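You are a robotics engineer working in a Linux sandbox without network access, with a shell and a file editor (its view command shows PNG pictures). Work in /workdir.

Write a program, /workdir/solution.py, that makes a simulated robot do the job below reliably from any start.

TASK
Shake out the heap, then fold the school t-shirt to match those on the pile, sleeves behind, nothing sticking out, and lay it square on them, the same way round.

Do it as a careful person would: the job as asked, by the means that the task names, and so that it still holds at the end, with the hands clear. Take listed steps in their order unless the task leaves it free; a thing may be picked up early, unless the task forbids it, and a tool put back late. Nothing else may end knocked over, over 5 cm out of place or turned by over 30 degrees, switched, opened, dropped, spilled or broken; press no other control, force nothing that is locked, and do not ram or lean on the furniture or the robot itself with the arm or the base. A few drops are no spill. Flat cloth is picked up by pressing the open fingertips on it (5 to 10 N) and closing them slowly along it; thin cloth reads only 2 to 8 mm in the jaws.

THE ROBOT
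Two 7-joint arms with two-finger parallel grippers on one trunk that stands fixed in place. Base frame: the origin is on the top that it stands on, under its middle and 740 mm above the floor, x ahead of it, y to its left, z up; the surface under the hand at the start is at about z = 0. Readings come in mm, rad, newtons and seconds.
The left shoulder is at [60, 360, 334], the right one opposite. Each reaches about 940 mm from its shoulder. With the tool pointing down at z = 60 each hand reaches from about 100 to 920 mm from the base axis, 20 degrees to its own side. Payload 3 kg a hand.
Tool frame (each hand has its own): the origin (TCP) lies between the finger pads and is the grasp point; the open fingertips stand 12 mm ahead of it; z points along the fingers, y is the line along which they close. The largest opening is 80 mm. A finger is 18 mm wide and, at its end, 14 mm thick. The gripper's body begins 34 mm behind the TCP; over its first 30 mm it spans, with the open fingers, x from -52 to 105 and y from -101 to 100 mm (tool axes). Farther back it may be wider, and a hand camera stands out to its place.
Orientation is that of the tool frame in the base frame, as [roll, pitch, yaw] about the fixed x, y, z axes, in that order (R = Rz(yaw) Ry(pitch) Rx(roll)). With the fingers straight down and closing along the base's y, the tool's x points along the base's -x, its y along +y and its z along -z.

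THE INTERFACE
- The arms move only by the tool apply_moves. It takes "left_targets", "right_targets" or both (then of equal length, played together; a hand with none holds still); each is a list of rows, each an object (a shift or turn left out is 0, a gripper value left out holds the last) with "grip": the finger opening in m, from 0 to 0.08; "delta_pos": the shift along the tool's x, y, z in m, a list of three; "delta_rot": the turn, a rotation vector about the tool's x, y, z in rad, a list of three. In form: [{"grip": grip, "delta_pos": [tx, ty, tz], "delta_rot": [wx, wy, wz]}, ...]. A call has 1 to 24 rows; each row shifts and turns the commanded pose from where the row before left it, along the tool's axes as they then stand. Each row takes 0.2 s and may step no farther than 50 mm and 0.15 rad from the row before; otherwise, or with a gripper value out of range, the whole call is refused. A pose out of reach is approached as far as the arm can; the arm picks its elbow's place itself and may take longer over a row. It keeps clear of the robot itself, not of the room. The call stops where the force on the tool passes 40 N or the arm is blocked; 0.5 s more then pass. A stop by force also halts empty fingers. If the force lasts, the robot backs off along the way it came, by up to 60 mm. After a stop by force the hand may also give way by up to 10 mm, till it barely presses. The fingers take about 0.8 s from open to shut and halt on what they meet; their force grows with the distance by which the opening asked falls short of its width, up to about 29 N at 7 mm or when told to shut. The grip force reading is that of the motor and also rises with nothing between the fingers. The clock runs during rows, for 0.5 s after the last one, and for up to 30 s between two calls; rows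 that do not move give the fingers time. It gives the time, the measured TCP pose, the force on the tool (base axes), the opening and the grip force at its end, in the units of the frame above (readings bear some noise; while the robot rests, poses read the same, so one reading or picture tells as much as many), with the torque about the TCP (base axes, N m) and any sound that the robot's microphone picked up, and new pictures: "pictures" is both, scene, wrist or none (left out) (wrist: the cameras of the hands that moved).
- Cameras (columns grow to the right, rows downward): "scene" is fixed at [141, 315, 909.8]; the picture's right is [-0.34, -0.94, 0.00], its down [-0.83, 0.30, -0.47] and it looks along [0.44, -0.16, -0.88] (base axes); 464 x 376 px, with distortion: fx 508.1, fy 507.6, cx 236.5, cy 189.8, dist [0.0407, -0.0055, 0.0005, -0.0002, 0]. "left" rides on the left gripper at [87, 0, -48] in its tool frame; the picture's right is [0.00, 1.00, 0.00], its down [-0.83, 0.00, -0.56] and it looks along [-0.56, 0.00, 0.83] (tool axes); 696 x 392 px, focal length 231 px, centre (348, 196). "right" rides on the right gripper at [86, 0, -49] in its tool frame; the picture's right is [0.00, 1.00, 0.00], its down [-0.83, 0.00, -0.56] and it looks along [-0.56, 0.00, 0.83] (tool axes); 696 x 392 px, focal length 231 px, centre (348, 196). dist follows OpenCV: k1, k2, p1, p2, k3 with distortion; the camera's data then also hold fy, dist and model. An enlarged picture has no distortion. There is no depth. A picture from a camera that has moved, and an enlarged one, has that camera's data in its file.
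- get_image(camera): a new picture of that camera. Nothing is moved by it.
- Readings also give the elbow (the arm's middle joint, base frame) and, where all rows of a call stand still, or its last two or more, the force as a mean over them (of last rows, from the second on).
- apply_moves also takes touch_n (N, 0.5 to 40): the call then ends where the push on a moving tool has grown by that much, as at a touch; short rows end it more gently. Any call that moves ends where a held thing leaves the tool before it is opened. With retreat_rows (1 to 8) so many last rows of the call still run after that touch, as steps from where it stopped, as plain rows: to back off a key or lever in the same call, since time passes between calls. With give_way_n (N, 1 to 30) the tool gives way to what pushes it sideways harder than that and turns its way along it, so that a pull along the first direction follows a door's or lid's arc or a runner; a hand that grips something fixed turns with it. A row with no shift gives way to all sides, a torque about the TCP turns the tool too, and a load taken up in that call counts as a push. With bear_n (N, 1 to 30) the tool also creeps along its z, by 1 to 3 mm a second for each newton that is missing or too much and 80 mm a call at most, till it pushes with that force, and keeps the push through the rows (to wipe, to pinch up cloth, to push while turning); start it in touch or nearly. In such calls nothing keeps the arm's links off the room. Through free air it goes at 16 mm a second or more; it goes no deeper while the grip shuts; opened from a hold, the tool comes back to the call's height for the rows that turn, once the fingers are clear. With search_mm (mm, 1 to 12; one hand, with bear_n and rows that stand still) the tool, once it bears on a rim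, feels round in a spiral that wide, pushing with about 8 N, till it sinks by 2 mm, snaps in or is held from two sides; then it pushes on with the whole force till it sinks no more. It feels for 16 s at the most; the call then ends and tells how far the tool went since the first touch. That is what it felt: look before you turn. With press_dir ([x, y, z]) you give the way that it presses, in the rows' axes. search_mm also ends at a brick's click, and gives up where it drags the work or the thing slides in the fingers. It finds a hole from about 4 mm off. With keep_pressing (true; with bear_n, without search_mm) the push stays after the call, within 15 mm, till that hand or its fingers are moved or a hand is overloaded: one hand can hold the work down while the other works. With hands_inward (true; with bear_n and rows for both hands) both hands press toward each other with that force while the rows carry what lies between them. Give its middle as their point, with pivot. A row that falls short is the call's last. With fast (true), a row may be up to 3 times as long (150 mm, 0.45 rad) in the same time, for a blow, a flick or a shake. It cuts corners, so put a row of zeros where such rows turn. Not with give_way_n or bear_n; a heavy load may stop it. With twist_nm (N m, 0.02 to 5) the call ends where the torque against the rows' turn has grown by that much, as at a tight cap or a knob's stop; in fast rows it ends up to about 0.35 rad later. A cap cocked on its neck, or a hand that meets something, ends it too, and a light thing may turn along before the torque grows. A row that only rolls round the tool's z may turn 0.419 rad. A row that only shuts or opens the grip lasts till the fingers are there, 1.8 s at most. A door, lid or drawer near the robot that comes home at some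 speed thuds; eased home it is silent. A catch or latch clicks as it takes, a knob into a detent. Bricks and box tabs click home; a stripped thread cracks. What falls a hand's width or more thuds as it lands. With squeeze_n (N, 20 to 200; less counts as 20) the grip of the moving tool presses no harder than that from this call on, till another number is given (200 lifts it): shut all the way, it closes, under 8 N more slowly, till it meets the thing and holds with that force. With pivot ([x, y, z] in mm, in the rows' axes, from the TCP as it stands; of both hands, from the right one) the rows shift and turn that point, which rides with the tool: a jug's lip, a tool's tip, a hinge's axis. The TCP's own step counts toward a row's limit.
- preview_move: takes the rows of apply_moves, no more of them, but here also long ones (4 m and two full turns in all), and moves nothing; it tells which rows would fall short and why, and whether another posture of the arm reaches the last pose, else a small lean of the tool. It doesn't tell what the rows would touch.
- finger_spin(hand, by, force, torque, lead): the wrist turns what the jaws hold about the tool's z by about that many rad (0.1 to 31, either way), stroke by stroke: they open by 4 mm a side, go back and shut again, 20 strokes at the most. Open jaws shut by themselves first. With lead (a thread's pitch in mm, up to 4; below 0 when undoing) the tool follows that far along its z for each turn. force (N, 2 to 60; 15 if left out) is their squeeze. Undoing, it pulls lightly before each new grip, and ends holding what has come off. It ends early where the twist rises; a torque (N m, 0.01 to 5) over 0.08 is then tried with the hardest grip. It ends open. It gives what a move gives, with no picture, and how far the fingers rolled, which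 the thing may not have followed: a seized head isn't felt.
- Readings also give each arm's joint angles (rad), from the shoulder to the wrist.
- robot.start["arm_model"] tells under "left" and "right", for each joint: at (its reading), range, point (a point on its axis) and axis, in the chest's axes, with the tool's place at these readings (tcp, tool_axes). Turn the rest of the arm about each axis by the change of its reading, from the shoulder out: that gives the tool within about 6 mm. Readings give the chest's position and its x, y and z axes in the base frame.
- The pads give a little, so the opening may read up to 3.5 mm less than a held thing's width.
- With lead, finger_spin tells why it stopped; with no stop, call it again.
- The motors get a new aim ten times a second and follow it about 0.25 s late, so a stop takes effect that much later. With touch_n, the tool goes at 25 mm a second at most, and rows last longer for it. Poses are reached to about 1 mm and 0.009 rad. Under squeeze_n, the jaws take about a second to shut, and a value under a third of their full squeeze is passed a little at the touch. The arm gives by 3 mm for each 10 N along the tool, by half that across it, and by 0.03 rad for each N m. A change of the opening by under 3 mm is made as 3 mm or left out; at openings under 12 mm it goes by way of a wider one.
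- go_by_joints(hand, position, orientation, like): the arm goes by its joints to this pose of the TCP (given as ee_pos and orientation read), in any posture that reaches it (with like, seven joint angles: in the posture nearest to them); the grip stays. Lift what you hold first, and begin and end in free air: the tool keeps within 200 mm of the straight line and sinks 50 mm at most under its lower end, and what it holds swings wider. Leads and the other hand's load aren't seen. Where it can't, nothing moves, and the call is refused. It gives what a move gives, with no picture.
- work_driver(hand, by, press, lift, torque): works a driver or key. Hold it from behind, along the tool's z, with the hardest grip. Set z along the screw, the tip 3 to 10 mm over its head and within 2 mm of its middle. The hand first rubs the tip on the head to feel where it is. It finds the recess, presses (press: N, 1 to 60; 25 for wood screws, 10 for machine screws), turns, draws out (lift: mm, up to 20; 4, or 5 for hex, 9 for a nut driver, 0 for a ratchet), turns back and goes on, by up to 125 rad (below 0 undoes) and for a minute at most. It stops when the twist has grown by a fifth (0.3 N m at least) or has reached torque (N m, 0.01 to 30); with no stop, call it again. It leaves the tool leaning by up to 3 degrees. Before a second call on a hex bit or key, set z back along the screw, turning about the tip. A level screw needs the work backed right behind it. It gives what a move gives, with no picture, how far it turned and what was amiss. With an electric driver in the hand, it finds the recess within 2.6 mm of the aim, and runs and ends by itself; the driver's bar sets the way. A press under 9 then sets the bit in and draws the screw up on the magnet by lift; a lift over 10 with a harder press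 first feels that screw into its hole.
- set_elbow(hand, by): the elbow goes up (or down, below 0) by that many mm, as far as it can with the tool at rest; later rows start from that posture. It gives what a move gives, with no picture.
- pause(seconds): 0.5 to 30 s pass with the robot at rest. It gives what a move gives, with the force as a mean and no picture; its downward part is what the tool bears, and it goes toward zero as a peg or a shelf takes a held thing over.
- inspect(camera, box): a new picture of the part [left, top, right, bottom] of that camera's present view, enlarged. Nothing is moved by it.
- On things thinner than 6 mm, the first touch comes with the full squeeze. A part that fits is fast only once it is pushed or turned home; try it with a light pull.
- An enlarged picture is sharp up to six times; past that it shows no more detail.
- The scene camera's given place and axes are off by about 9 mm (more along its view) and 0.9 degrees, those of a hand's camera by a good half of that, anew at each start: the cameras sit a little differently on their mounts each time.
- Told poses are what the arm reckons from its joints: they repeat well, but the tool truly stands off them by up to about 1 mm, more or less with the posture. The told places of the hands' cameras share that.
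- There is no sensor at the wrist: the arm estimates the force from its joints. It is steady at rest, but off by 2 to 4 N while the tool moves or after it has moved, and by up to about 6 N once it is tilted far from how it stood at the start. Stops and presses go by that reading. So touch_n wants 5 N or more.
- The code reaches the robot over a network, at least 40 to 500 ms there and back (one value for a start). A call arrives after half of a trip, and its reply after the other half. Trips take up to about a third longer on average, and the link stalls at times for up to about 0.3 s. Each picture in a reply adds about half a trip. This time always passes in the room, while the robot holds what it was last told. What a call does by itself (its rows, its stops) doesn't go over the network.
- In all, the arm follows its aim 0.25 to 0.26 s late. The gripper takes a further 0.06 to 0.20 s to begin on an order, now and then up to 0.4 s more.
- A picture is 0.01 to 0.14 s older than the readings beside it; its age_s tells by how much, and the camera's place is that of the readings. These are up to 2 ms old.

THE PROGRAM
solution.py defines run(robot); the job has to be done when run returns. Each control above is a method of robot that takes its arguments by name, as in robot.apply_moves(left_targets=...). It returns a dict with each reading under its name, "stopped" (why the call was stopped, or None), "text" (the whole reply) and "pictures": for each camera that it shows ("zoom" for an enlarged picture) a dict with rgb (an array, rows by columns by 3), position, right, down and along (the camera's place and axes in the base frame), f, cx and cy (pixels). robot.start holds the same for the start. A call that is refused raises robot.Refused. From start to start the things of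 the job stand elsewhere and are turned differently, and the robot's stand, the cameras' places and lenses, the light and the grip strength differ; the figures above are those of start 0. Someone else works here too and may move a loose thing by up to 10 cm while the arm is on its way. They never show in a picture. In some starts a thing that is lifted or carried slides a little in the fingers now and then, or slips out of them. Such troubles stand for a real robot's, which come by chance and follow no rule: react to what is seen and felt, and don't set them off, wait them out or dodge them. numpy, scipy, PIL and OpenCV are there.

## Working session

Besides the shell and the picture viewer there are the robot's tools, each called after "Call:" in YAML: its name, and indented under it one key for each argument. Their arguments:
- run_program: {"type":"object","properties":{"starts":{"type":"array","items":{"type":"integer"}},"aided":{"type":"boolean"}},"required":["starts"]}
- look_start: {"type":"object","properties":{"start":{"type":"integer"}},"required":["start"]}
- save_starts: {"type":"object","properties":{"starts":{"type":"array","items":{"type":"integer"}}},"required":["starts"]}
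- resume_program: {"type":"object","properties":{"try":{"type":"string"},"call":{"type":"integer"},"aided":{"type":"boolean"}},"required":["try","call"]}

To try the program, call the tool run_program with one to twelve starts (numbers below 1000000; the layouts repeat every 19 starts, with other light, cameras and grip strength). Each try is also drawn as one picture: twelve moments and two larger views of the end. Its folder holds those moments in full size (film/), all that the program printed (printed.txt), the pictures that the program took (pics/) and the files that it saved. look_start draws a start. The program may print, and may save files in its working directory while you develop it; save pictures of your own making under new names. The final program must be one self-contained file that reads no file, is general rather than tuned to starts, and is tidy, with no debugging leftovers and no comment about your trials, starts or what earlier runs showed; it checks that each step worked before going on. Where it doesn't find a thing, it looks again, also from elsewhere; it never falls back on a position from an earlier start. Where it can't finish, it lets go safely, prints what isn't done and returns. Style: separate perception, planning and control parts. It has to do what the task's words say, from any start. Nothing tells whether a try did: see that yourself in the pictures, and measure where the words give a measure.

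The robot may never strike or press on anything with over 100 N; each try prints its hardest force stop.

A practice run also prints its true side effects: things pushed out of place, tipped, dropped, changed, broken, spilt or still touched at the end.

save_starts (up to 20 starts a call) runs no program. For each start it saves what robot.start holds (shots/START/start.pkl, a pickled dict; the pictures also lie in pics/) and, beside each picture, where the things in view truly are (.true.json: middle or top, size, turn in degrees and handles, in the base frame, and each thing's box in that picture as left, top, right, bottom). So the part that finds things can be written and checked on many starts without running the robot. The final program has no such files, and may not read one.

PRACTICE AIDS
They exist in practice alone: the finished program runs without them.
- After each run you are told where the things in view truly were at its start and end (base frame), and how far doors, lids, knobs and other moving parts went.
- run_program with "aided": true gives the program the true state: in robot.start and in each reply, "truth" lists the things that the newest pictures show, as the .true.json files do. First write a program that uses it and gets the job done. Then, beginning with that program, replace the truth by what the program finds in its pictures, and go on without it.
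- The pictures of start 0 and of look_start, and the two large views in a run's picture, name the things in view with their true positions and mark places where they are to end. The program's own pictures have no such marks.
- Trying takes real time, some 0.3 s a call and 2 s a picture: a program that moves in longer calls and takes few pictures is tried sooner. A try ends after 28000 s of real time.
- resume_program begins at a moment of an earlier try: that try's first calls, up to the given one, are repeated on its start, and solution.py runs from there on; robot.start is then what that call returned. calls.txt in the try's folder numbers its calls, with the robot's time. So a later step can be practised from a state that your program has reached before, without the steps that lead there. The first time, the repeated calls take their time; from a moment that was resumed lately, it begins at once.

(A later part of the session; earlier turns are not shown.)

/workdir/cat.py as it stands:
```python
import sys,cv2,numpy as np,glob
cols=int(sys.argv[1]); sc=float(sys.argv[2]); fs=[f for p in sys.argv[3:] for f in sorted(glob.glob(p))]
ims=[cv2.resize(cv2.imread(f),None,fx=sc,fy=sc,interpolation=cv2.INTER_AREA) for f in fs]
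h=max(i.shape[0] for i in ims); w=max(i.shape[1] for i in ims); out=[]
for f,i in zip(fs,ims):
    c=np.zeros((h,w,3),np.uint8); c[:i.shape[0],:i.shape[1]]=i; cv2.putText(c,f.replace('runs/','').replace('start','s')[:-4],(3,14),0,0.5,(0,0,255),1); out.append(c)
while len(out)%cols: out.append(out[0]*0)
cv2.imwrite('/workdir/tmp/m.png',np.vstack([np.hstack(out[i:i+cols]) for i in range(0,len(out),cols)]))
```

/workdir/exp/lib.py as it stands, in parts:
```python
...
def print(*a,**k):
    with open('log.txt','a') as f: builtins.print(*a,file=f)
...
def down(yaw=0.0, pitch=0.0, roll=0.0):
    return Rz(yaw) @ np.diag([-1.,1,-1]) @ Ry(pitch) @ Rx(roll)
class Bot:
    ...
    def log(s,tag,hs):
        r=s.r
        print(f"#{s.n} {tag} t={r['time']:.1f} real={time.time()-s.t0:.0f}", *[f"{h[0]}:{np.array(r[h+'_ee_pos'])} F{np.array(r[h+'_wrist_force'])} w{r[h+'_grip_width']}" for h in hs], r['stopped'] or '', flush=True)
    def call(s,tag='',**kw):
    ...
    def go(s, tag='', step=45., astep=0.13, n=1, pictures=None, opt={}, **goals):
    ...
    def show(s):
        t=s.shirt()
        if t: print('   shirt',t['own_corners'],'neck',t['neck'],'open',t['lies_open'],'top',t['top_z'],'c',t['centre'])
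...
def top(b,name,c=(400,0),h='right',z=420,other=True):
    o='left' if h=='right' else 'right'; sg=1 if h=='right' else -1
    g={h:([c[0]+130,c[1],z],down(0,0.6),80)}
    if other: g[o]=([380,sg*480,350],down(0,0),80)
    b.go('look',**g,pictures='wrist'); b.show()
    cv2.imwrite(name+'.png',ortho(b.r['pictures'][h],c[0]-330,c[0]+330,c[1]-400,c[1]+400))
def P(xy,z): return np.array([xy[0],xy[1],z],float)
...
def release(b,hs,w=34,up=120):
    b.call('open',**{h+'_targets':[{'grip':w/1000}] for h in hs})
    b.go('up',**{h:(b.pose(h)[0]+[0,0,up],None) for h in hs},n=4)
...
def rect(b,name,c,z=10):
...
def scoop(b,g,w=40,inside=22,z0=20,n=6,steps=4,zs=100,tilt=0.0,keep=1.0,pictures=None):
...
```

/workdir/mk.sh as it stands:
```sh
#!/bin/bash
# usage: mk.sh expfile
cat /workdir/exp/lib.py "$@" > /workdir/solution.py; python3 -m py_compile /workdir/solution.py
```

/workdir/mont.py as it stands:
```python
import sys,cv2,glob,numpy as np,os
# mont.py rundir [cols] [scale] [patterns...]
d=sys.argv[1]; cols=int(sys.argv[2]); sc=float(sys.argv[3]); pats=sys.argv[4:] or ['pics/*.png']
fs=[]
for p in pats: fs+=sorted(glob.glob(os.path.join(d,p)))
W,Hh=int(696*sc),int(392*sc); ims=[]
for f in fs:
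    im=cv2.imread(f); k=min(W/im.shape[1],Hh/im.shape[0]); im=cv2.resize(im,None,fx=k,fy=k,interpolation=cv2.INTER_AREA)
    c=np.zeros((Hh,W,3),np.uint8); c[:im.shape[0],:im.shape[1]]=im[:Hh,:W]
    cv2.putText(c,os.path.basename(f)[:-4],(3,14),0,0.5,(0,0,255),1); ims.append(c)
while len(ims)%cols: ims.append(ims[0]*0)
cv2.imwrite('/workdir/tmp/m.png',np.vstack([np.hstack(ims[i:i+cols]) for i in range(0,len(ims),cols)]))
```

View /workdir/start0/pics/000_scene.png

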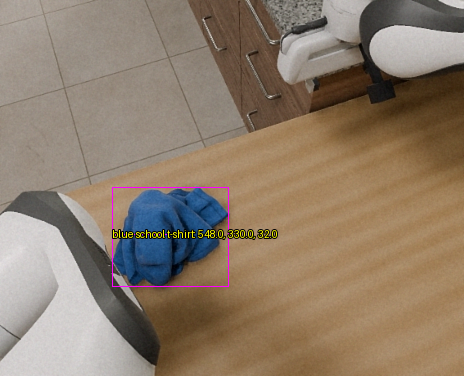

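```bash
cd /workdir; cat runs/014_start35/log.txt | cut -c1-220; cat runs/014_start35/calls.txt | cut -c1-120 | head -60; ls runs/014_start35 shots/0; cat shots/0/pics/*scene*.true.json
```

```text
VARIANT 2
#1 park t=1.5 real=2 l:[299.6 619.7 419.9] F[ 1.  -0.8 -0.2] w79.9 r:[479.6  -1.  299.7] F[1.6 1.3 0.2] w79.9 
#2 over t=4.3 real=9 r:[584.3 199.5  16.6] F[1.7 1.4 1.6] w40.0 
#3 close t=7.5 real=29 r:[585.2 200.9  15.2] F[1.4 0.8 6.6] w3.5 
#4 up t=10.9 real=55 r:[457.8 236.  473.8] F[2.6 1.  0. ] w3.5 
#5 strip t=15.2 real=97 l:[430.3 330.  249.5] F[-0.2  2.   0.8] w79.9 r:[ 429.9 -228.1   38.6] F[1.4 0.7 0.9] w3.5 
   shirt [[453.0, 212.0, 2.0], [486.0, 52.0, 7.0], [432.0, -228.0, 33.0], [543.0, 188.0, 1.0]] neck [437.0, -27.0, 2.0] open 0.39 top 51.0 c [450.0, 11.0, 15.0]
#6 over t=17.8 real=119 l:[543.4 179.4  20.3] F[1.2 0.3 0.6] w40.0 
#7 close t=21.8 real=157 l:[544.1 179.1  16.4] F[1.4 0.4 8.1] w3.9 
   shirt [[453.0, 213.0, 2.0], [486.0, 58.0, 5.0], [433.0, -228.0, 33.0], [545.0, 180.0, 3.0]] neck [439.0, -25.0, 2.0] open 0.38 top 54.0 c [452.0, 14.0, 14.0]
#8 lift t=24.7 real=183 l:[330.5 203.6 415.7] F[ 0.5 -0.4 -2.1] w3.9 r:[ 329.8 -204.7  419.2] F[ 1.9  0.3 -0.6] w3.5 
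   shirt [[289.0, 145.0, 106.0], [323.0, -153.0, 119.0], [332.0, -205.0, 413.0], [332.0, 204.0, 402.0]] neck [314.0, 1.0, 291.0] open 0.2 top 433.0 c [317.0, 3.0, 304.0]
#9 lay t=28.1 real=210 l:[599.1 205.1  26.8] F[-1.1  0.2  0.9] w4.1 r:[ 599.9 -204.8   25.9] F[1.  0.  1.4] w3.5 
   shirt [[284.0, 131.0, 7.0], [319.0, -178.0, 2.0], [603.0, -205.0, 20.0], [600.0, 205.0, 13.0]] neck [497.0, 0.0, 2.0] open 0.71 top 39.0 c [500.0, -2.0, 6.0]
#10 open t=29.4 real=220 l:[600.2 205.3  26.4] F[-0.8  0.9  0.9] w34.0 r:[ 600.2 -205.3   24.8] F[ 1.3 -0.3  1. ] w33.5 
#11 up t=30.8 real=230 l:[600.  205.3 146.5] F[ 0.3  1.1 -2.1] w34.0 r:[ 600.  -204.7  145. ] F[1.8 0.4 0.5] w33.5 
#12 look t=34.3 real=240 l:[380.5 477.9 351.8] F[ 0.5 -0.1 -0.7] w79.9 r:[560.    0.8 420.2] F[1.7 0.2 0.8] w79.9 
   shirt [[284.0, 131.0, 7.0], [319.0, -178.0, 2.0], [612.0, -218.0, 12.0], [599.0, 221.0, 3.0]] neck [497.0, 0.0, 2.0] open 0.72 top 35.0 c [500.0, -2.0, 6.0]
#13 mid t=36.9 real=244 l:[379.  160.1 198.9] F[-0.2  1.8  0.9] w79.9 r:[ 380.3 -161.3  199.7] F[1.4 0.2 1.2] w79.9 
#14 over t=38.8 real=248 l:[296.9 118.5  16.1] F[-1.2  0.4  0.5] w36.0 r:[ 330.9 -165.8   15.9] F[1.5 0.6 2.2] w35.8 
#15 close t=42.2 real=276 l:[297.9 117.3  14.5] F[ 0.1 -1.1  7.8] w3.5 r:[ 331.9 -164.7   14.4] F[1.8 2.5 6.5] w3.5 
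   shirt [[298.0, 118.0, 1.0], [331.0, -165.0, 1.0], [608.0, -219.0, 11.0], [596.0, 220.0, 3.0]] neck [494.0, -1.0, 2.0] open 0.72 top 31.0 c [493.0, -4.0, 6.0]
#16 lift t=46.1 real=310 l:[161.4 144.2 448.4] F[ 1.8 -1.1 -0.4] w3.4 r:[ 159.3 -145.4  447.7] F[1.1 1.3 1. ] w3.4 
   shirt [[161.0, 146.0, 434.0], [158.0, -146.0, 434.0], [100.0, -157.0, 119.0], [118.0, 177.0, 120.0]] neck [116.0, -2.0, 41.0] open 0.14 top 453.0 c [151.0, 1.0, 237.0]
#17 lay t=49.8 real=338 l:[596.7 143.7  22.9] F[-1.1  0.4  3. ] w3.4 r:[ 595.8 -143.9   24.1] F[1.7 0.9 0.5] w3.4 
   shirt [[596.0, 145.0, 9.0], [595.0, -144.0, 11.0], [312.0, -235.0, 15.0], [302.0, 227.0, 5.0]] neck [229.0, -8.0, 3.0] open 0.9 top 30.0 c [416.0, -2.0, 4.0]
#18 open t=55.5 real=376 l:[597.7 144.5  23.1] F[-0.9  0.6  2.4] w34.4 r:[ 596.5 -144.5   23.4] F[ 1.9  0.1 -0.4] w34.4 
#19 up t=57.0 real=382 l:[596.7 144.7 144. ] F[ 0.3 -0.3 -0.5] w34.4 r:[ 595.9 -145.1  143.3] F[1.3 0.3 1.2] w34.4 
#20 look t=59.7 real=386 l:[379.5 479.7 349.8] F[ 2.3  0.2 -0.6] w79.7 r:[530.    0.6 421.1] F[ 1.5 -0.4  0.2] w79.9 
   shirt [[587.0, 158.0, 8.0], [592.0, -142.0, 6.0], [318.0, -234.0, 15.0], [302.0, 227.0, 5.0]] neck [229.0, -7.0, 3.0] open 0.9 top 25.0 c [418.0, 0.0, 4.0]
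#21 mid t=63.9 real=390 l:[ 290.4 -194.   169.1] F[1.  2.1 0. ] w79.7 r:[ 568.8 -150.2  168.6] F[ 1.7 -0.3 -0.6] w79.9 
#22 over t=65.4 real=395 l:[ 292.9 -189.7   16.3] F[ 0.6 -0.8  1.9] w36.4 r:[ 570.8 -144.7   16.6] F[2.7 0.4 0.7] w36.4 
#23 close t=67.7 real=413 l:[ 293.7 -172.8   14.8] F[ 1.  -3.4  5. ] w3.4 r:[ 572.  -127.6   15.4] F[ 2.4 -1.4  6.7] w2.7 
   shirt [[587.0, 157.0, 8.0], [589.0, -133.0, 12.0], [306.0, -204.0, 8.0], [303.0, 227.0, 5.0]] neck [229.0, -8.0, 3.0] open 0.88 top 28.0 c [419.0, 0.0, 4.0]
#24 fold t=70.5 real=436 l:[289.1 -13.8  21.3] F[0.9 0.2 1.8] w3.4 r:[567.  -48.7  22.2] F[ 1.3 -0.3  1.6] w2.7 
   shirt [[587.0, 157.0, 8.0], [585.0, -53.0, 22.0], [296.0, -44.0, 16.0], [303.0, 227.0, 5.0]] neck [228.0, -8.0, 3.0] open 0.69 top 40.0 c [418.0, 25.0, 6.0]
#25 open t=71.8 real=445 l:[289.1 -13.8  21.2] F[0.9 0.3 1.3] w34.2 r:[567.  -48.9  21.3] F[ 1.8 -0.2  0.2] w33.6 
#26 up t=73.2 real=455 l:[289.2 -13.  141.5] F[-0.1 -0.4  0.2] w34.3 r:[567.7 -49.6 141.3] F[1.9 0.8 0.3] w33.7 
#27 look t=76.5 real=460 l:[381.1 478.9 349.9] F[ 1.1 -0.3  0. ] w79.9 r:[531.6   0.4 420.9] F[1.1 0.  0.1] w79.7 
   shirt [[587.0, 157.0, 8.0], [580.0, -47.0, 23.0], [301.0, -55.0, 18.0], [303.0, 227.0, 5.0]] neck [228.0, -8.0, 3.0] open 0.69 top 43.0 c [418.0, 25.0, 6.0]
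#28 mid t=82.2 real=467 l:[566.2 168.5 168.9] F[-1.4  0.3  0.1] w79.9 r:[286.  201.  169.2] F[2.  0.5 0.6] w79.7 
#29 over t=84.9 real=478 l:[564.2 159.3  16.5] F[-0.2 -0.2  0.1] w36.3 r:[287.  194.2  16.6] F[ 1.2  0.1 -0.1] w36.1 
#30 close t=87.2 real=493 l:[565.6 141.4  14.9] F[-0.3  3.9  6.7] w2.7 r:[287.2 177.4  14.7] F[2.4 1.9 6. ] w2.7 
   shirt [[583.0, 154.0, 11.0], [581.0, -44.0, 23.0], [302.0, -54.0, 18.0], [298.0, 203.0, 1.0]] neck [229.0, -6.0, 3.0] open 0.67 top 43.0 c [420.0, 25.0, 6.0]
#31 fold t=89.9 real=509 l:[565.7  64.8  22.2] F[1.  1.7 2.7] w2.7 r:[289.5  19.7  21.6] F[2.5 0.1 1.3] w2.7 
   shirt [[601.0, 50.0, 12.0], [581.0, -44.0, 23.0], [302.0, -54.0, 18.0], [293.0, 35.0, 6.0]] neck [229.0, -6.0, 3.0] open 0.49 top 43.0 c [420.0, 4.0, 9.0]
#32 open t=91.1 real=518 l:[565.7  65.1  21. ] F[1.3 1.5 1.5] w33.6 r:[289.2  19.7  20.7] F[2.2 0.  0.7] w33.6 
#33 up t=92.6 real=525 l:[565.6  65.4 140.9] F[ 1.6  0.  -0.3] w33.6 r:[289.   19.8 141.2] F[2.5 0.6 0.8] w33.6 
#34 look t=95.8 real=530 l:[380.3 479.2 352.1] F[ 0.6 -1.   0.9] w79.9 r:[531.2   1.6 420. ] F[ 1.1 -0.1 -0.1] w79.5 
   shirt [[610.0, 63.0, 13.0], [582.0, -36.0, 21.0], [303.0, -57.0, 18.0], [293.0, 46.0, 12.0]] neck [230.0, -5.0, 3.0] open 0.51 top 41.0 c [420.0, 8.0, 8.0]
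   rect strip [426.3  12.1 402.9 200.4   1. ] fill 0.914
#35 mid t=99.3 real=534 l:[594.8 134.  199.3] F[ 0.9  0.3 -1.5] w79.9 r:[ 598.9 -104.9  199.6] F[1.4 0.4 0.4] w79.5 
#36 over t=100.6 real=535 l:[612.7  95.8 124.6] F[ 1.3 -0.2  0.7] w39.9 r:[616.3 -67.9 126.3] F[ 2.7 -0.6  0.6] w39.5 stopped in row 4 (right hand): the force on the tool passed its limit at 40 N (the readings are from a
#37 close t=102.9 real=538 l:[593.1  97.9 118.5] F[1.8 0.4 1.4] w0.0 r:[596.1 -67.4 118.4] F[ 3.  -0.1  0. ] w0.0 
   shirt [[610.0, 63.0, 13.0], [582.0, -36.0, 21.0], [303.0, -57.0, 18.0], [293.0, 46.0, 12.0]] neck [230.0, -5.0, 3.0] open 0.51 top 41.0 c [420.0, 8.0, 8.0]
#38 fold t=106.4 real=543 l:[255.4  78.8  35.1] F[0.8 0.4 0.9] w0.0 r:[257.2 -61.2  33.7] F[1.9 0.  0.6] w0.0 
   shirt [[610.0, 63.0, 13.0], [582.0, -36.0, 21.0], [303.0, -57.0, 17.0], [293.0, 46.0, 12.0]] neck [230.0, -5.0, 3.0] open 0.51 top 41.0 c [420.0, 8.0, 8.0]
#39 open t=107.7 real=548 l:[255.5  78.9  35.2] F[0.7 0.4 0.7] w34.0 r:[258.2 -60.7  33.7] F[2.  0.  0.2] w34.0 
#40 up t=109.1 real=550 l:[255.5  79.7 154.7] F[ 1.   0.7 -0.2] w34.0 r:[258.  -61.  153.8] F[ 1.7 -0.3  0. ] w34.0 
#41 apart t=110.4 real=552 l:[300.2 129.6 250.3] F[ 0.9 -0.3 -1.3] w34.0 r:[ 299.9 -130.   250. ] F[ 1.6 -0.8 -0.2] w34.0 
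#42 look t=113.7 real=557 l:[380.4 479.4 351.4] F[-0.9 -0.5 -0.1] w79.9 r:[531.2   0.1 419.5] F[1.6 0.9 0.7] w79.9 
   shirt [[610.0, 63.0, 13.0], [582.0, -36.0, 21.0], [303.0, -57.0, 18.0], [293.0, 46.0, 12.0]] neck [230.0, -5.0, 3.0] open 0.51 top 41.0 c [420.0, 8.0, 8.0]
   rect pack [426.2  12.6 403.8 200.6   1.5] fill 0.913
#43 mid t=117.2 real=560 l:[380.1 399.1 229.8] F[ 1.7 -0.5  2. ] w79.9 r:[225.4   4.8 198. ] F[1.4 1.4 1.3] w79.9 
#44 over t=118.8 real=564 r:[287.8   9.2  26.6] F[1.3 0.3 0.8] w65.9 
#45 close t=127.5 real=617 r:[288.1   9.7  14.5] F[ 0.5 -0.8 12.7] w4.1 
   shirt [[590.0, 61.0, 13.0], [561.0, -35.0, 21.0], [289.0, -49.0, 26.0], [297.0, 38.0, 44.0]] neck [257.0, -3.0, 8.0] open 0.47 top 48.0 c [402.0, 9.0, 9.0]
#46 lift t=130.9 real=643 r:[329.8   0.1 297.4] F[ 1.5 -0.8  0.9] w3.9 
   shirt [[445.0, 57.0, 6.0], [402.0, -30.0, 28.0], [309.0, -53.0, 84.0], [390.0, 51.0, 224.0]] neck [313.0, -10.0, 249.0] open 0.16 top 306.0 c [354.0, -4.0, 141.0]
#48 lay t=134.0 real=663 r:[545.4   0.2  36. ] F[ 1.1 -0.2  1. ] w3.9 
   shirt [[470.0, 64.0, 1.0], [442.0, -33.0, 10.0], [361.0, -86.0, 12.0], [446.0, -8.0, 27.0]] neck [512.0, -10.0, 34.0] open 0.24 top 67.0 c [440.0, 2.0, 23.0]
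#49 open t=135.4 real=673 r:[545.7  -0.3  35.6] F[ 1.5 -0.3  1.1] w60.1 
#50 up t=136.9 real=682 r:[545.2  -0.3 156.1] F[ 1.9 -0.1 -0.9] w60.1 
#51 look t=140.4 real=688 l:[378.6 480.4 350.1] F[ 0.9 -1.5  0.9] w79.9 r:[550.4   1.  420.2] F[ 0.7 -0.9  0.6] w79.9 
   shirt [[473.0, 66.0, 2.0], [441.0, -33.0, 10.0], [360.0, -87.0, 10.0], [445.0, -8.0, 27.0]] neck [504.0, -5.0, 29.0] open 0.25 top 64.0 c [439.0, 2.0, 20.0]
   rect pack [453.4 -13.3 216.3 215.   -8.3] fill 0.802
1 1.5 s apply_moves
2 4.3 s apply_moves
3 7.5 s apply_moves
4 10.9 s apply_moves
5 15.2 s apply_moves
6 17.8 s apply_moves
7 21.8 s apply_moves
8 24.7 s apply_moves
9 28.1 s apply_moves
10 29.4 s apply_moves
11 30.8 s apply_moves
12 34.3 s apply_moves
13 36.9 s apply_moves
14 38.8 s apply_moves
15 42.2 s apply_moves
16 46.1 s apply_moves
17 49.8 s apply_moves
18 55.5 s apply_moves
19 57.0 s apply_moves
20 59.7 s apply_moves
21 63.9 s apply_moves
22 65.4 s apply_moves
23 67.7 s apply_moves
24 70.5 s apply_moves
25 71.8 s apply_moves
26 73.2 s apply_moves
27 76.5 s apply_moves
28 82.2 s apply_moves
29 84.9 s apply_moves
30 87.2 s apply_moves
31 89.9 s apply_moves
32 91.1 s apply_moves
33 92.6 s apply_moves
34 95.8 s apply_moves
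35 99.3 s apply_moves
36 100.6 s apply_moves
37 102.9 s apply_moves
38 106.4 s apply_moves
39 107.7 s apply_moves
40 109.1 s apply_moves
41 110.4 s apply_moves
42 113.7 s apply_moves
43 117.2 s apply_moves
44 118.8 s apply_moves
45 127.5 s apply_moves
46 130.9 s apply_moves
47 131.2 s get_image
48 134.0 s apply_moves
49 135.4 s apply_moves
50 136.9 s apply_moves
51 140.4 s apply_moves
runs/014_start35:
calls.txt
film
film.png
log.txt
o0.png
o1.png
o2.png
o3.png
o4.png
o5.png
pics
printed.txt
solution.py

shots/0:
pics
start.pkl
{"time_s": 0.0, "things": [{"name": "blue school t-shirt", "centre": [548.0, 330.0, 32.0], "corners": [[544.0, 203.0, 8.0], [621.0, 250.0, 2.0], [522.0, 450.0, 3.0], [476.0, 417.0, 4.0]], "top_z": 111.0, "own_corners": [[473.0, 358.0, 1.0], [543.0, 336.0, 1.0], [553.0, 220.0, 1.0], [528.0, 423.0, 1.0]], "lies_open": 0.21, "neck": [615.0, 276.0, 5.0], "box": [112, 187, 228, 286]}, {"name": "dial", "centre": [800.0, -140.0, 208.0], "moves": "turns", "axis": [0.0, 0.0, -1.0], "pivot": [800.0, -140.0, 199.0], "now": 0.0, "shut_open": [0.0, 355.0]}, {"name": "kitchen timer", "centre": [800.0, -140.0, 177.0], "size": [62.0, 62.0, 34.0], "yaw": 0.0, "tilt": 0, "foot_top_z": [160.0, 195.0]}, {"name": "empty can", "centre": [970.0, -100.0, 219.0], "size": [66.0, 66.0, 118.0], "yaw": 0.0, "tilt": 0, "foot_top_z": [160.0, 278.0]}]}
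```

```bash
cd /workdir; python3 cat.py 3 0.6 'runs/014_start35/o*.png'
```

```text
(no output)
```

View /workdir/tmp/m.png

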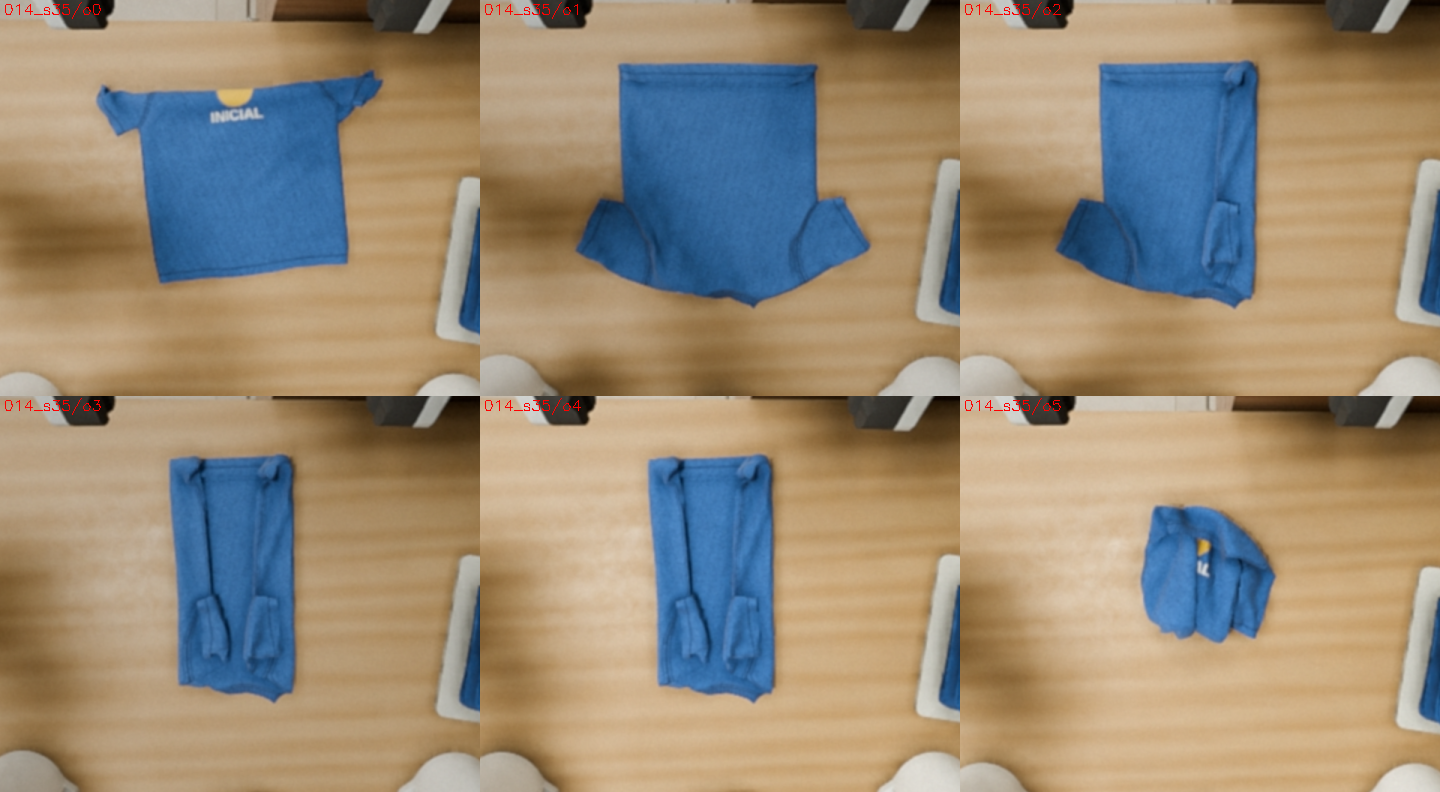

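```bash
cd /workdir; cat > exp/e10.py <<'EOF'
def run(robot):
    b=Bot(robot)
    c=np.array([426.3,12.1]); L=403; u=np.array([1.,0.017]); v=np.array([-u[1],u[0]]); a=0.017
    e=c-u*(L/2-22)
    g={'left':(e+v*70,u,down(a-np.pi/2)),'right':(e-v*70,u,down(a+np.pi/2))}
    b.go('mid',left=(P(e+v*130+u*30,200),g['left'][2]),right=(P(e-v*130+u*30,200),g['right'][2]))
    scoop(b,g,z0=20,w=44,inside=30,keep=0.5,pictures='wrist'); b.show()
    def path(pts): return {h:[([x,12+(70 if h=='left' else -70),z],None) for x,z in pts] for h in g}
    b.go('lift',**path([(275,90),(300,170),(320,215)]),pictures='both'); b.show()
    b.go('over',**path([(320+200*np.sin(t),28+187*np.cos(t)) for t in np.linspace(0,np.pi/2,7)[1:]]),n=2); b.show()
    release(b,H,w=40); b.go('apart',left=([450,130,250],None),right=([450,-130,250],None))
    top(b,'o4',(400,0)); rect(b,'pack',(400,0))
EOF
./mk.sh exp/e10.py; python3 - <<'EOF'
import json,glob
for k in range(19):
    seen={}
    for f in glob.glob(f'/workdir/shots/{k}/pics/*.true.json'):
        for t in json.load(open(f))['things']: seen[t['name']]=t
    print(k,[(n,t['centre'],t.get('yaw')) for n,t in seen.items() if 'fold' in n or 'board' in n or 'pile' in n][:3])
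EOF
```

```text
0 []
1 []
2 []
3 []
4 []
5 []
6 []
7 []
8 []
9 []
10 []
11 []
12 []
13 []
14 []
15 []
16 []
17 []
18 []
```

Call:
resume_program:
  try: "014_start35"
  call: 34
  aided: true

```text
start 35: the program ran to its end; ended at 122 s after 9 calls; force stops 0; side effects: none; picture: runs/015_start35/film.png
truly, at the start (base frame, mm): blue school t-shirt middle [557.0, 304.0, 32.0], its own corners (two of the hem, then the upper outer ends) [[478.0, 316.0, 1.0], [551.0, 309.0, 1.0], [585.0, 198.0, 1.0], [519.0, 391.0, 1.0]], the middle of its top edge [634.0, 265.0, 5.0], 21% lying open; dial middle [800.0, -140.0, 208.0], turned to 0.0 degrees (shut 0.0, open 355.0); kitchen timer middle [800.0, -140.0, 177.0], turned 0.0 degrees
truly, at the end (base frame, mm): blue school t-shirt middle [485.0, 11.0, 17.0], its own corners (two of the hem, then the upper outer ends) [[566.0, 66.0, 3.0], [542.0, -28.0, 10.0], [503.0, -47.0, 14.0], [533.0, 44.0, 10.0]], the middle of its top edge [490.0, -4.0, 35.0], 24% lying open; dial middle [800.0, -140.0, 208.0], turned to 0.0 degrees (shut 0.0, open 355.0); kitchen timer middle [800.0, -140.0, 177.0], turned 0.0 degrees
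truly, parts that move: dial turns from 0 (shut) to 355 (open) degrees: 0 at the start, 0 to 0 on the way, 0 at the end; gadget drawer slides from 0 (shut) to 390 (open) mm: 0 at the start, 0 to 0 on the way, 0 at the end; kitchen scale tare button slides from 0 (shut) to 2 (open) mm: -0 at the start, -0 to -0 on the way, -0 at the end
```

```bash
cd /workdir; cat runs/015_start35/log.txt | cut -c1-200; python3 mont.py runs/015_start35 3 0.7 'pics/*.png' o4.png
```

```text
#1 mid t=99.4 real=4 l:[274.1 139.1 198.8] F[ 1.3  0.1 -1.5] w79.9 r:[ 278.9 -119.5  199.4] F[1.3 0.5 0.7] w79.5 
#2 over t=101.1 real=7 l:[253.5  79.4  20.9] F[0.4 0.2 1.7] w44.0 r:[255.3 -61.   20.7] F[1.2 0.  0.1] w43.5 
#3 close t=103.3 real=24 l:[264.9  79.6  18.6] F[ 0.2 -0.4  3.7] w4.5 r:[266.  -60.9  16.6] F[1.2 0.4 6.3] w4.3 
   shirt [[605.0, 61.0, 13.0], [576.0, -36.0, 21.0], [296.0, -56.0, 17.0], [287.0, 46.0, 16.0]] neck [243.0, -5.0, 6.0] open 0.48 top 40.0 c [415.0, 8.0, 8.0]
#4 lift t=105.3 real=39 l:[319.6  82.  213.2] F[-0.6  0.7 -0.3] w4.3 r:[320.5 -58.6 213.9] F[1.6 1.  0.7] w4.1 
   shirt [[554.0, 58.0, 13.0], [521.0, -38.0, 21.0], [377.0, -75.0, 129.0], [383.0, 72.0, 129.0]] neck [304.0, -3.0, 192.0] open 0.35 top 224.0 c [405.0, 9.0, 82.0]
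#5 over t=108.7 real=61 l:[521.   81.7  30.4] F[-1.2  0.6  8.6] w4.3 r:[520.2 -56.9  29.5] F[ 1.2 -0.2  4.2] w4.1 
   shirt [[567.0, 68.0, 4.0], [539.0, -28.0, 7.0], [503.0, -47.0, 7.0], [533.0, 44.0, 7.0]] neck [498.0, -3.0, 27.0] open 0.23 top 39.0 c [486.0, 12.0, 12.0]
#6 open t=115.3 real=116 l:[521.3  81.3  31.7] F[ 0.5 -0.3  1.3] w40.5 r:[520.  -57.2  28.5] F[ 2.4 -0.1  2. ] w40.0 
#7 up t=116.7 real=126 l:[520.2  82.1 148.4] F[ 0.7 -0.4 -0.5] w40.5 r:[519.5 -56.8 148.1] F[1.6 0.5 0.5] w40.0 
#8 apart t=118.2 real=132 l:[449.7 129.5 249.3] F[ 0.8 -0.2 -0.6] w40.5 r:[ 450.3 -130.   250.1] F[ 1.3  0.4 -0.4] w40.0 
#9 look t=121.5 real=136 l:[379.9 479.3 353.2] F[ 1.7 -1.2 -0.7] w79.9 r:[529.3   0.6 419.5] F[0.5 0.1 0.4] w79.9 
   shirt [[566.0, 66.0, 3.0], [542.0, -28.0, 10.0], [503.0, -47.0, 14.0], [533.0, 44.0, 10.0]] neck [490.0, -4.0, 35.0] open 0.24 top 72.0 c [485.0, 11.0, 17.0]
   rect pack [483.9  11.2 204.8 175.5  87.8] fill 0.916
```

View /workdir/tmp/m.png

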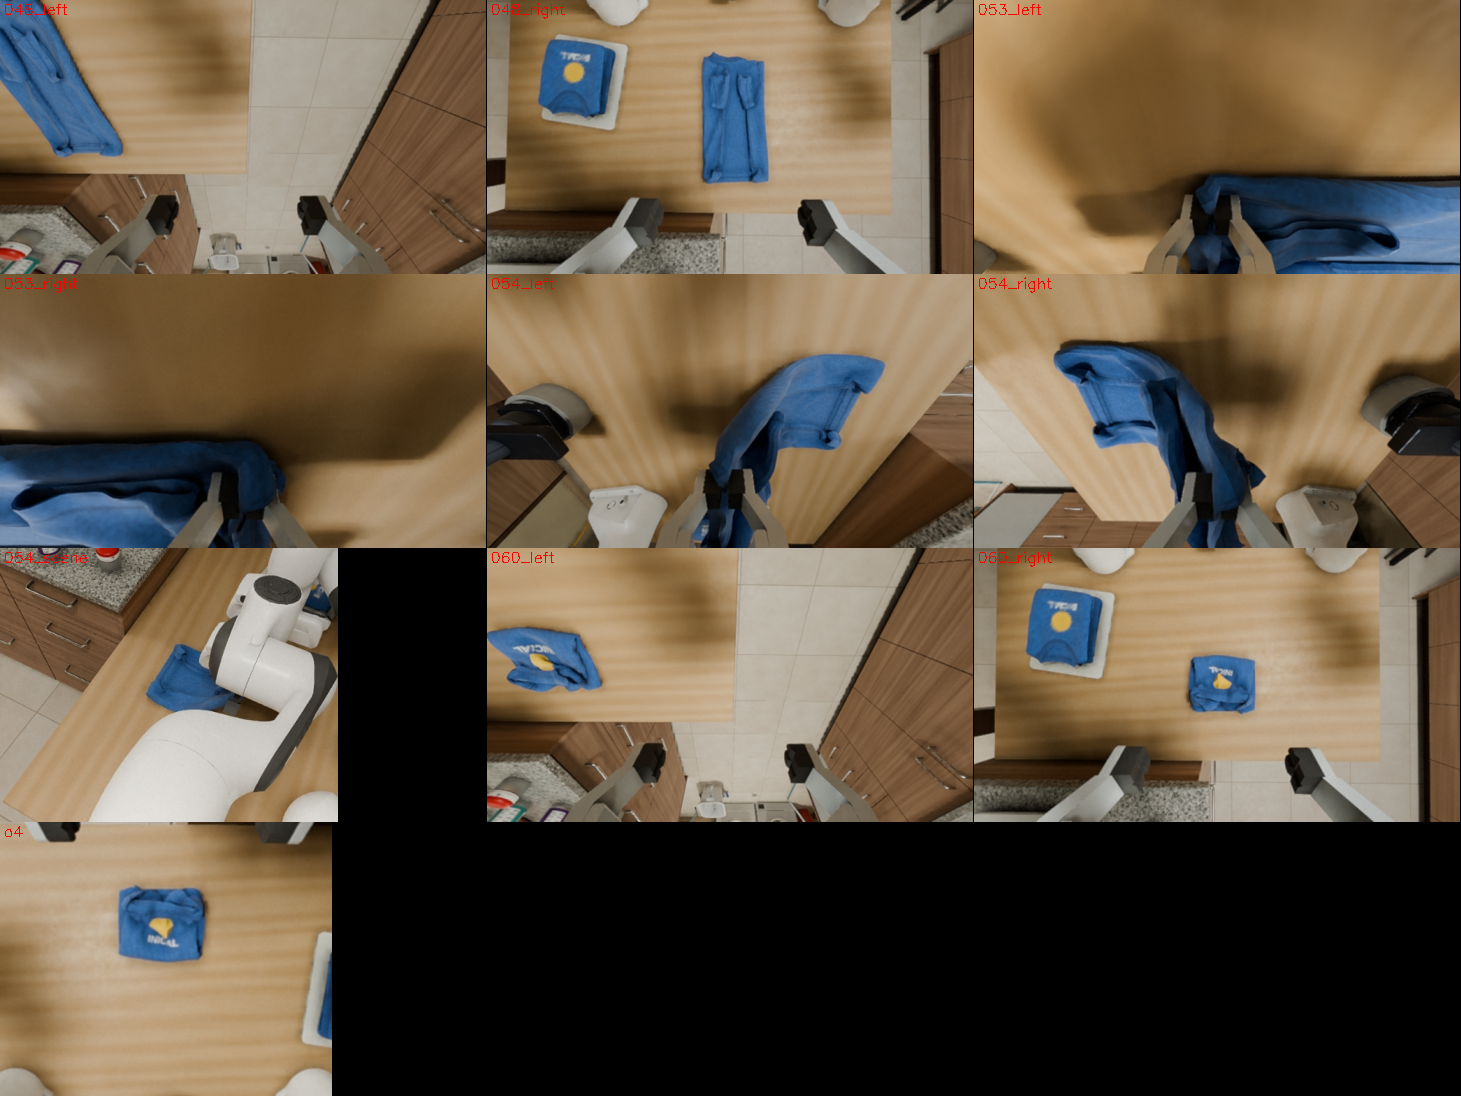

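```bash
cd /workdir; cat > exp/e10.py <<'EOF'
def run(robot):
    b=Bot(robot)
    def path(pts): return {h:[([x,11+(72 if h=='left' else -72),z],None) for x,z in pts] for h in H}
    b.go('drag',**path([(255,35),(165,40)])); b.show()
    x0,x1=165,548
    b.go('over',**path([((x0+x1)/2-(x1-x0)/2*np.cos(t),34+150*np.sin(t)) for t in np.linspace(0,np.pi,13)[1:]]),n=1,step=30,pictures='wrist'); b.show()
    release(b,H,w=40); b.go('apart',left=([450,130,250],None),right=([450,-130,250],None))
    top(b,'o4',(400,0)); rect(b,'pack',(400,0))
EOF
./mk.sh exp/e10.py; tail -9 runs/015_start35/calls.txt
```

```text
35 99.4 s apply_moves
36 101.1 s apply_moves
37 103.3 s apply_moves
38 105.3 s apply_moves
39 108.7 s apply_moves
40 115.3 s apply_moves
41 116.7 s apply_moves
42 118.2 s apply_moves
43 121.5 s apply_moves
```

Call:
resume_program:
  try: "015_start35"
  call: 37
  aided: true

```text
start 35: the program ran to its end; ended at 111 s after 6 calls; force stops 0; side effects: none; picture: runs/016_start35/film.png
truly, at the start (base frame, mm): blue school t-shirt middle [557.0, 304.0, 32.0], its own corners (two of the hem, then the upper outer ends) [[478.0, 316.0, 1.0], [551.0, 309.0, 1.0], [585.0, 198.0, 1.0], [519.0, 391.0, 1.0]], the middle of its top edge [634.0, 265.0, 5.0], 21% lying open; dial middle [800.0, -140.0, 208.0], turned to 0.0 degrees (shut 0.0, open 355.0); kitchen timer middle [800.0, -140.0, 177.0], turned 0.0 degrees
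truly, at the end (base frame, mm): blue school t-shirt middle [315.0, 8.0, 8.0], its own corners (two of the hem, then the upper outer ends) [[507.0, 58.0, 13.0], [477.0, -38.0, 21.0], [195.0, -56.0, 18.0], [187.0, 48.0, 14.0]], the middle of its top edge [127.0, -8.0, 2.0], 50% lying open; folded school t-shirt middle [313.0, -463.0, 18.0], turned -100.0 degrees; folded school t-shirt middle [315.0, -460.0, 39.0], turned -97.0 degrees; laundry board middle [313.0, -457.0, 4.0], turned -99.0 degrees
truly, parts that move: dial turns from 0 (shut) to 355 (open) degrees: 0 at the start, 0 to 0 on the way, 0 at the end
```

```bash
cd /workdir; cat runs/016_start35/log.txt | cut -c1-200; python3 mont.py runs/016_start35 3 0.7 'pics/*.png' o4.png
```

```text
#1 drag t=105.5 real=16 l:[164.6  82.1  38.5] F[ 2.3 -0.3  1.7] w4.3 r:[164.8 -61.2  38.8] F[0.9 0.3 0.7] w4.1 
   shirt [[506.0, 58.0, 13.0], [477.0, -38.0, 21.0], [198.0, -56.0, 26.0], [186.0, 50.0, 17.0]] neck [148.0, -4.0, 19.0] open 0.47 top 48.0 c [316.0, 8.0, 11.0]
#2 over t=106.4 real=24 l:[164.8  82.6  38.4] F[ 1.6 -0.8  1.3] w4.3 r:[169.1 -61.2  55.7] F[1.6 0.1 0. ] w4.1 
   shirt [[507.0, 58.0, 13.0], [477.0, -38.0, 21.0], [202.0, -55.0, 38.0], [187.0, 50.0, 21.0]] neck [152.0, -6.0, 27.0] open 0.47 top 65.0 c [316.0, 8.0, 13.0]
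#3 open t=107.8 real=33 l:[164.7  82.5  38.4] F[ 1.6 -0.4  1.3] w40.5 r:[169.  -60.9  55.7] F[ 1.4 -0.2  0.2] w40.0 
#4 up t=108.8 real=35 l:[164.7  82.5  38.4] F[ 1.8 -0.3  1.2] w40.5 r:[168.4 -61.8  84.6] F[1.8 0.  0.9] w40.0 
#5 apart t=109.7 real=36 l:[164.7  82.5  38.4] F[ 1.8 -0.1  1.3] w40.5 r:[203.7 -69.5 106.5] F[ 1.8 -0.5  0.3] w40.0 
#6 look t=111.1 real=40 l:[164.8  82.4  38.3] F[ 1.8 -0.3  1.3] w79.9 r:[228.4 -64.8 130.9] F[ 2.2 -0.8 -0.2] w79.9 
   shirt [[507.0, 58.0, 13.0], [477.0, -38.0, 21.0], [195.0, -56.0, 18.0], [187.0, 48.0, 14.0]] neck [127.0, -8.0, 2.0] open 0.5 top 40.0 c [315.0, 8.0, 8.0]
   rect pack [342.1  22.5 446.7 227.8   1.8] fill 0.779
```

View /workdir/tmp/m.png

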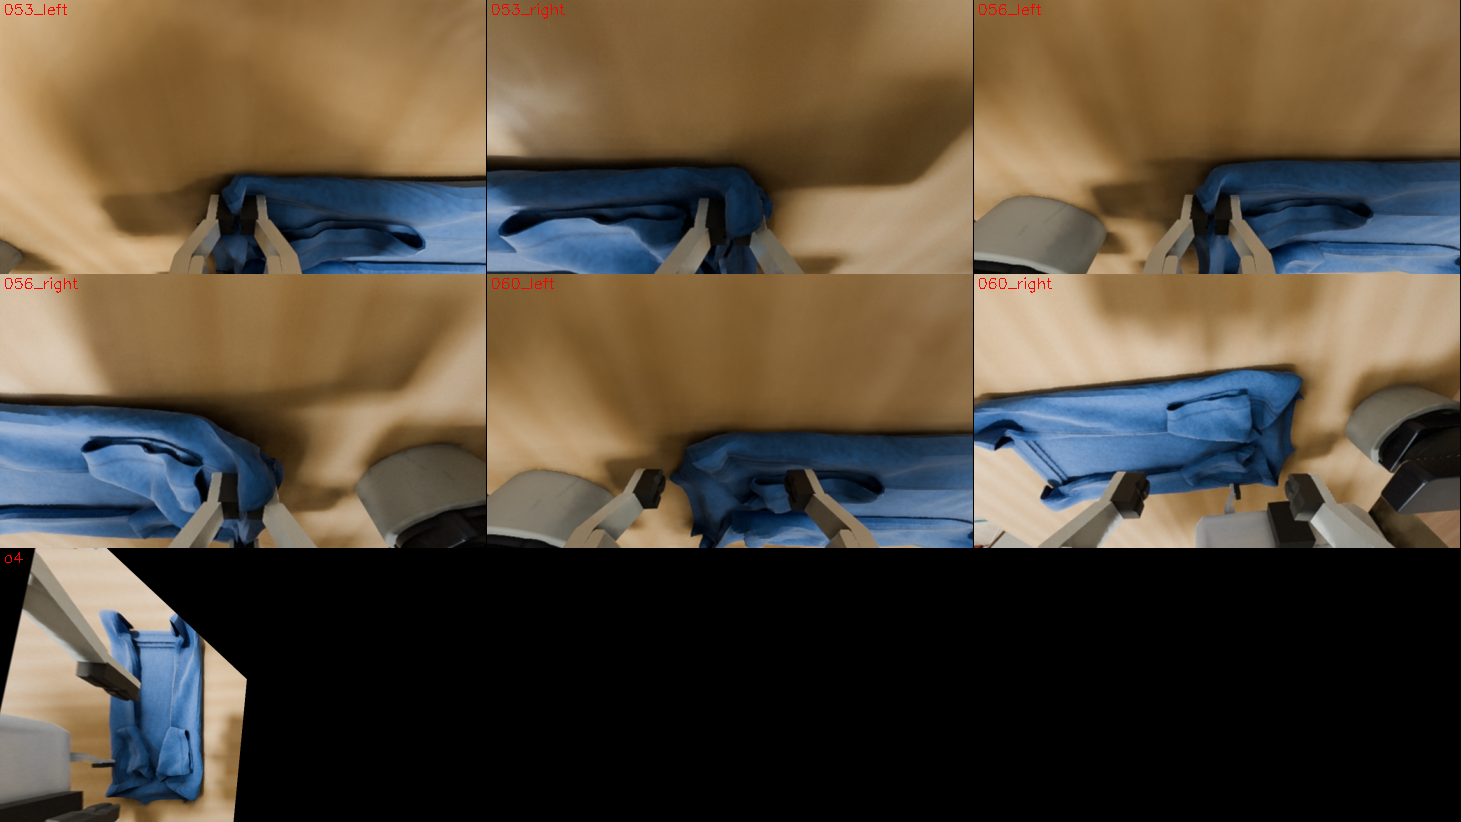

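```bash
cd /workdir; python3 - <<'EOF'
import re
s=open('exp/lib.py').read()
s=s.replace("r['stopped'] or '', flush=True)","r['stopped'] or '', *[l for l in r['text'].split('\\n') if 'approach' in l or 'short' in l or 'near' in l], flush=True)")
open('exp/lib.py','w').write(s)
EOF
cat > exp/e10.py <<'EOF'
def run(robot):
    b=Bot(robot)
    print(b.r['text'])
    def path(pts): return {h:[([x,11+(72 if h=='left' else -72),z],None) for x,z in pts] for h in H}
    b.go('up',**path([(175,60)])); print(b.r['text'])
    b.go('up',left=([175,83,60],None)); print(b.r['text'])
    b.go('up',left=([200,83,60],None)); print(b.r['text'])
    b.go('up',left=([175,100,60],None)); print(b.r['text'])
EOF
./mk.sh exp/e10.py
```

```text
(no output)
```

Call:
resume_program:
  try: "016_start35"
  call: 38
  aided: true

```text
start 35: the program ran to its end; ended at 109 s after 4 calls; force stops 0; side effects: school tee is still touched; picture: runs/017_start35/film.png
truly, at the start (base frame, mm): blue school t-shirt middle [557.0, 304.0, 32.0], its own corners (two of the hem, then the upper outer ends) [[478.0, 316.0, 1.0], [551.0, 309.0, 1.0], [585.0, 198.0, 1.0], [519.0, 391.0, 1.0]], the middle of its top edge [634.0, 265.0, 5.0], 21% lying open; dial middle [800.0, -140.0, 208.0], turned to 0.0 degrees (shut 0.0, open 355.0); kitchen timer middle [800.0, -140.0, 177.0], turned 0.0 degrees
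truly, at the end (base frame, mm): blue school t-shirt middle [317.0, 9.0, 13.0], its own corners (two of the hem, then the upper outer ends) [[507.0, 58.0, 13.0], [477.0, -38.0, 21.0], [207.0, -56.0, 37.0], [188.0, 50.0, 22.0]], the middle of its top edge [156.0, -6.0, 30.0], 47% lying open; folded school t-shirt middle [313.0, -463.0, 18.0], turned -100.0 degrees; laundry board middle [313.0, -457.0, 4.0], turned -99.0 degrees; folded school t-shirt middle [315.0, -460.0, 39.0], turned -97.0 degrees
truly, parts that move: dial turns from 0 (shut) to 355 (open) degrees: 0 at the start, 0 to 0 on the way, 0 at the end
```

```bash
cd /workdir; cat runs/017_start35/log.txt | cut -c1-400 | grep -v -E 'torque|force|chest|orient|grip'
```

```text
time: 105.5
left_ee_pos: [164.8, 82.4, 38.5]
left_joint angles: [2.826, -0.588, -2.026, 2.836, -1.539, 0.52, 0.698]
left_elbow: [278.0, 354.0, 576.9]
right_ee_pos: [165.1, -61.3, 38.7]
right_joint angles: [0.956, 0.204, 0.12, 2.906, -0.578, 0.044, 0.065]
right_elbow: [135.0, -235.9, 627.0]
left joints allow a turn about the tool's z of: [0.698, -1.222]
right joints allow a turn about the tool's z of: [3.316, -4.189]
#1 up t=106.4 real=5 l:[165.   82.8  38.4] F[ 1.7 -0.9  1.5] w4.3 r:[174.9 -61.4  59.5] F[ 1.7  0.2 -0.3] w4.1  left hand out of reach, approached as far as the arm can: row 1 (row 1: the arm would meet the robot's body; short by 24.0 mm and 0.0 rad)
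time: 106.4
left_ee_pos: [165.0, 82.8, 38.4]
left_joint angles: [2.822, -0.588, -2.026, 2.836, -1.539, 0.518, 0.696]
left_elbow: [278.0, 354.0, 576.9]
left hand out of reach, approached as far as the arm can: row 1 (row 1: the arm would meet the robot's body; short by 24.0 mm and 0.0 rad)
right_ee_pos: [174.9, -61.4, 59.5]
right_joint angles: [0.691, 0.112, 0.408, 2.936, -0.351, 0.115, -0.143]
right_elbow: [124.0, -264.0, 640.1]
left joints allow a turn about the tool's z of: [0.349, -1.222]
right joints allow a turn about the tool's z of: [3.316, -4.189]
#2 up t=107.3 real=11 l:[164.8  82.6  38.4] F[ 1.7 -0.9  1.6] w4.3  left hand out of reach, approached as far as the arm can: row 1 (row 1: the arm would meet the robot's body; short by 24.0 mm and 0.0 rad)
time: 107.3
left_ee_pos: [164.8, 82.6, 38.4]
left_joint angles: [2.824, -0.588, -2.026, 2.836, -1.539, 0.52, 0.698]
left_elbow: [279.2, 353.9, 577.0]
left hand out of reach, approached as far as the arm can: row 1 (row 1: the arm would meet the robot's body; short by 24.0 mm and 0.0 rad)
right_ee_pos: [175.0, -61.2, 59.8]
right_joint angles: [0.693, 0.11, 0.407, 2.936, -0.351, 0.117, -0.141]
right_elbow: [123.9, -265.2, 640.1]
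left joints allow a turn about the tool's z of: [0.349, -1.222]
#3 up t=108.1 real=16 l:[164.8  82.6  38.4] F[ 1.6 -0.8  1.6] w4.3  left hand out of reach, approached as far as the arm can: row 1 (row 1: the arm would meet the robot's body; short by 41.0 mm and 0.0 rad)
time: 108.1
left_ee_pos: [164.8, 82.6, 38.4]
left_joint angles: [2.824, -0.588, -2.026, 2.836, -1.539, 0.52, 0.698]
left_elbow: [279.2, 353.9, 577.0]
left hand out of reach, approached as far as the arm can: row 1 (row 1: the arm would meet the robot's body; short by 41.0 mm and 0.0 rad)
right_ee_pos: [175.0, -61.2, 59.8]
right_joint angles: [0.693, 0.11, 0.407, 2.936, -0.351, 0.117, -0.141]
right_elbow: [123.9, -265.2, 640.1]
left joints allow a turn about the tool's z of: [0.349, -1.222]
#4 up t=109.0 real=22 l:[164.9  82.6  38.4] F[ 1.6 -0.9  1.6] w4.3  left hand out of reach, approached as far as the arm can: row 1 (row 1: the arm would meet the robot's body; short by 30.0 mm and 0.0 rad)
time: 109.0
left_ee_pos: [164.9, 82.6, 38.4]
left_joint angles: [2.824, -0.588, -2.026, 2.836, -1.539, 0.52, 0.698]
left_elbow: [279.2, 353.9, 577.0]
left hand out of reach, approached as far as the arm can: row 1 (row 1: the arm would meet the robot's body; short by 30.0 mm and 0.0 rad)
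right_ee_pos: [175.0, -61.2, 59.8]
right_joint angles: [0.693, 0.11, 0.407, 2.936, -0.351, 0.117, -0.141]
right_elbow: [123.9, -265.2, 640.1]
left joints allow a turn about the tool's z of: [0.349, -1.222]
```

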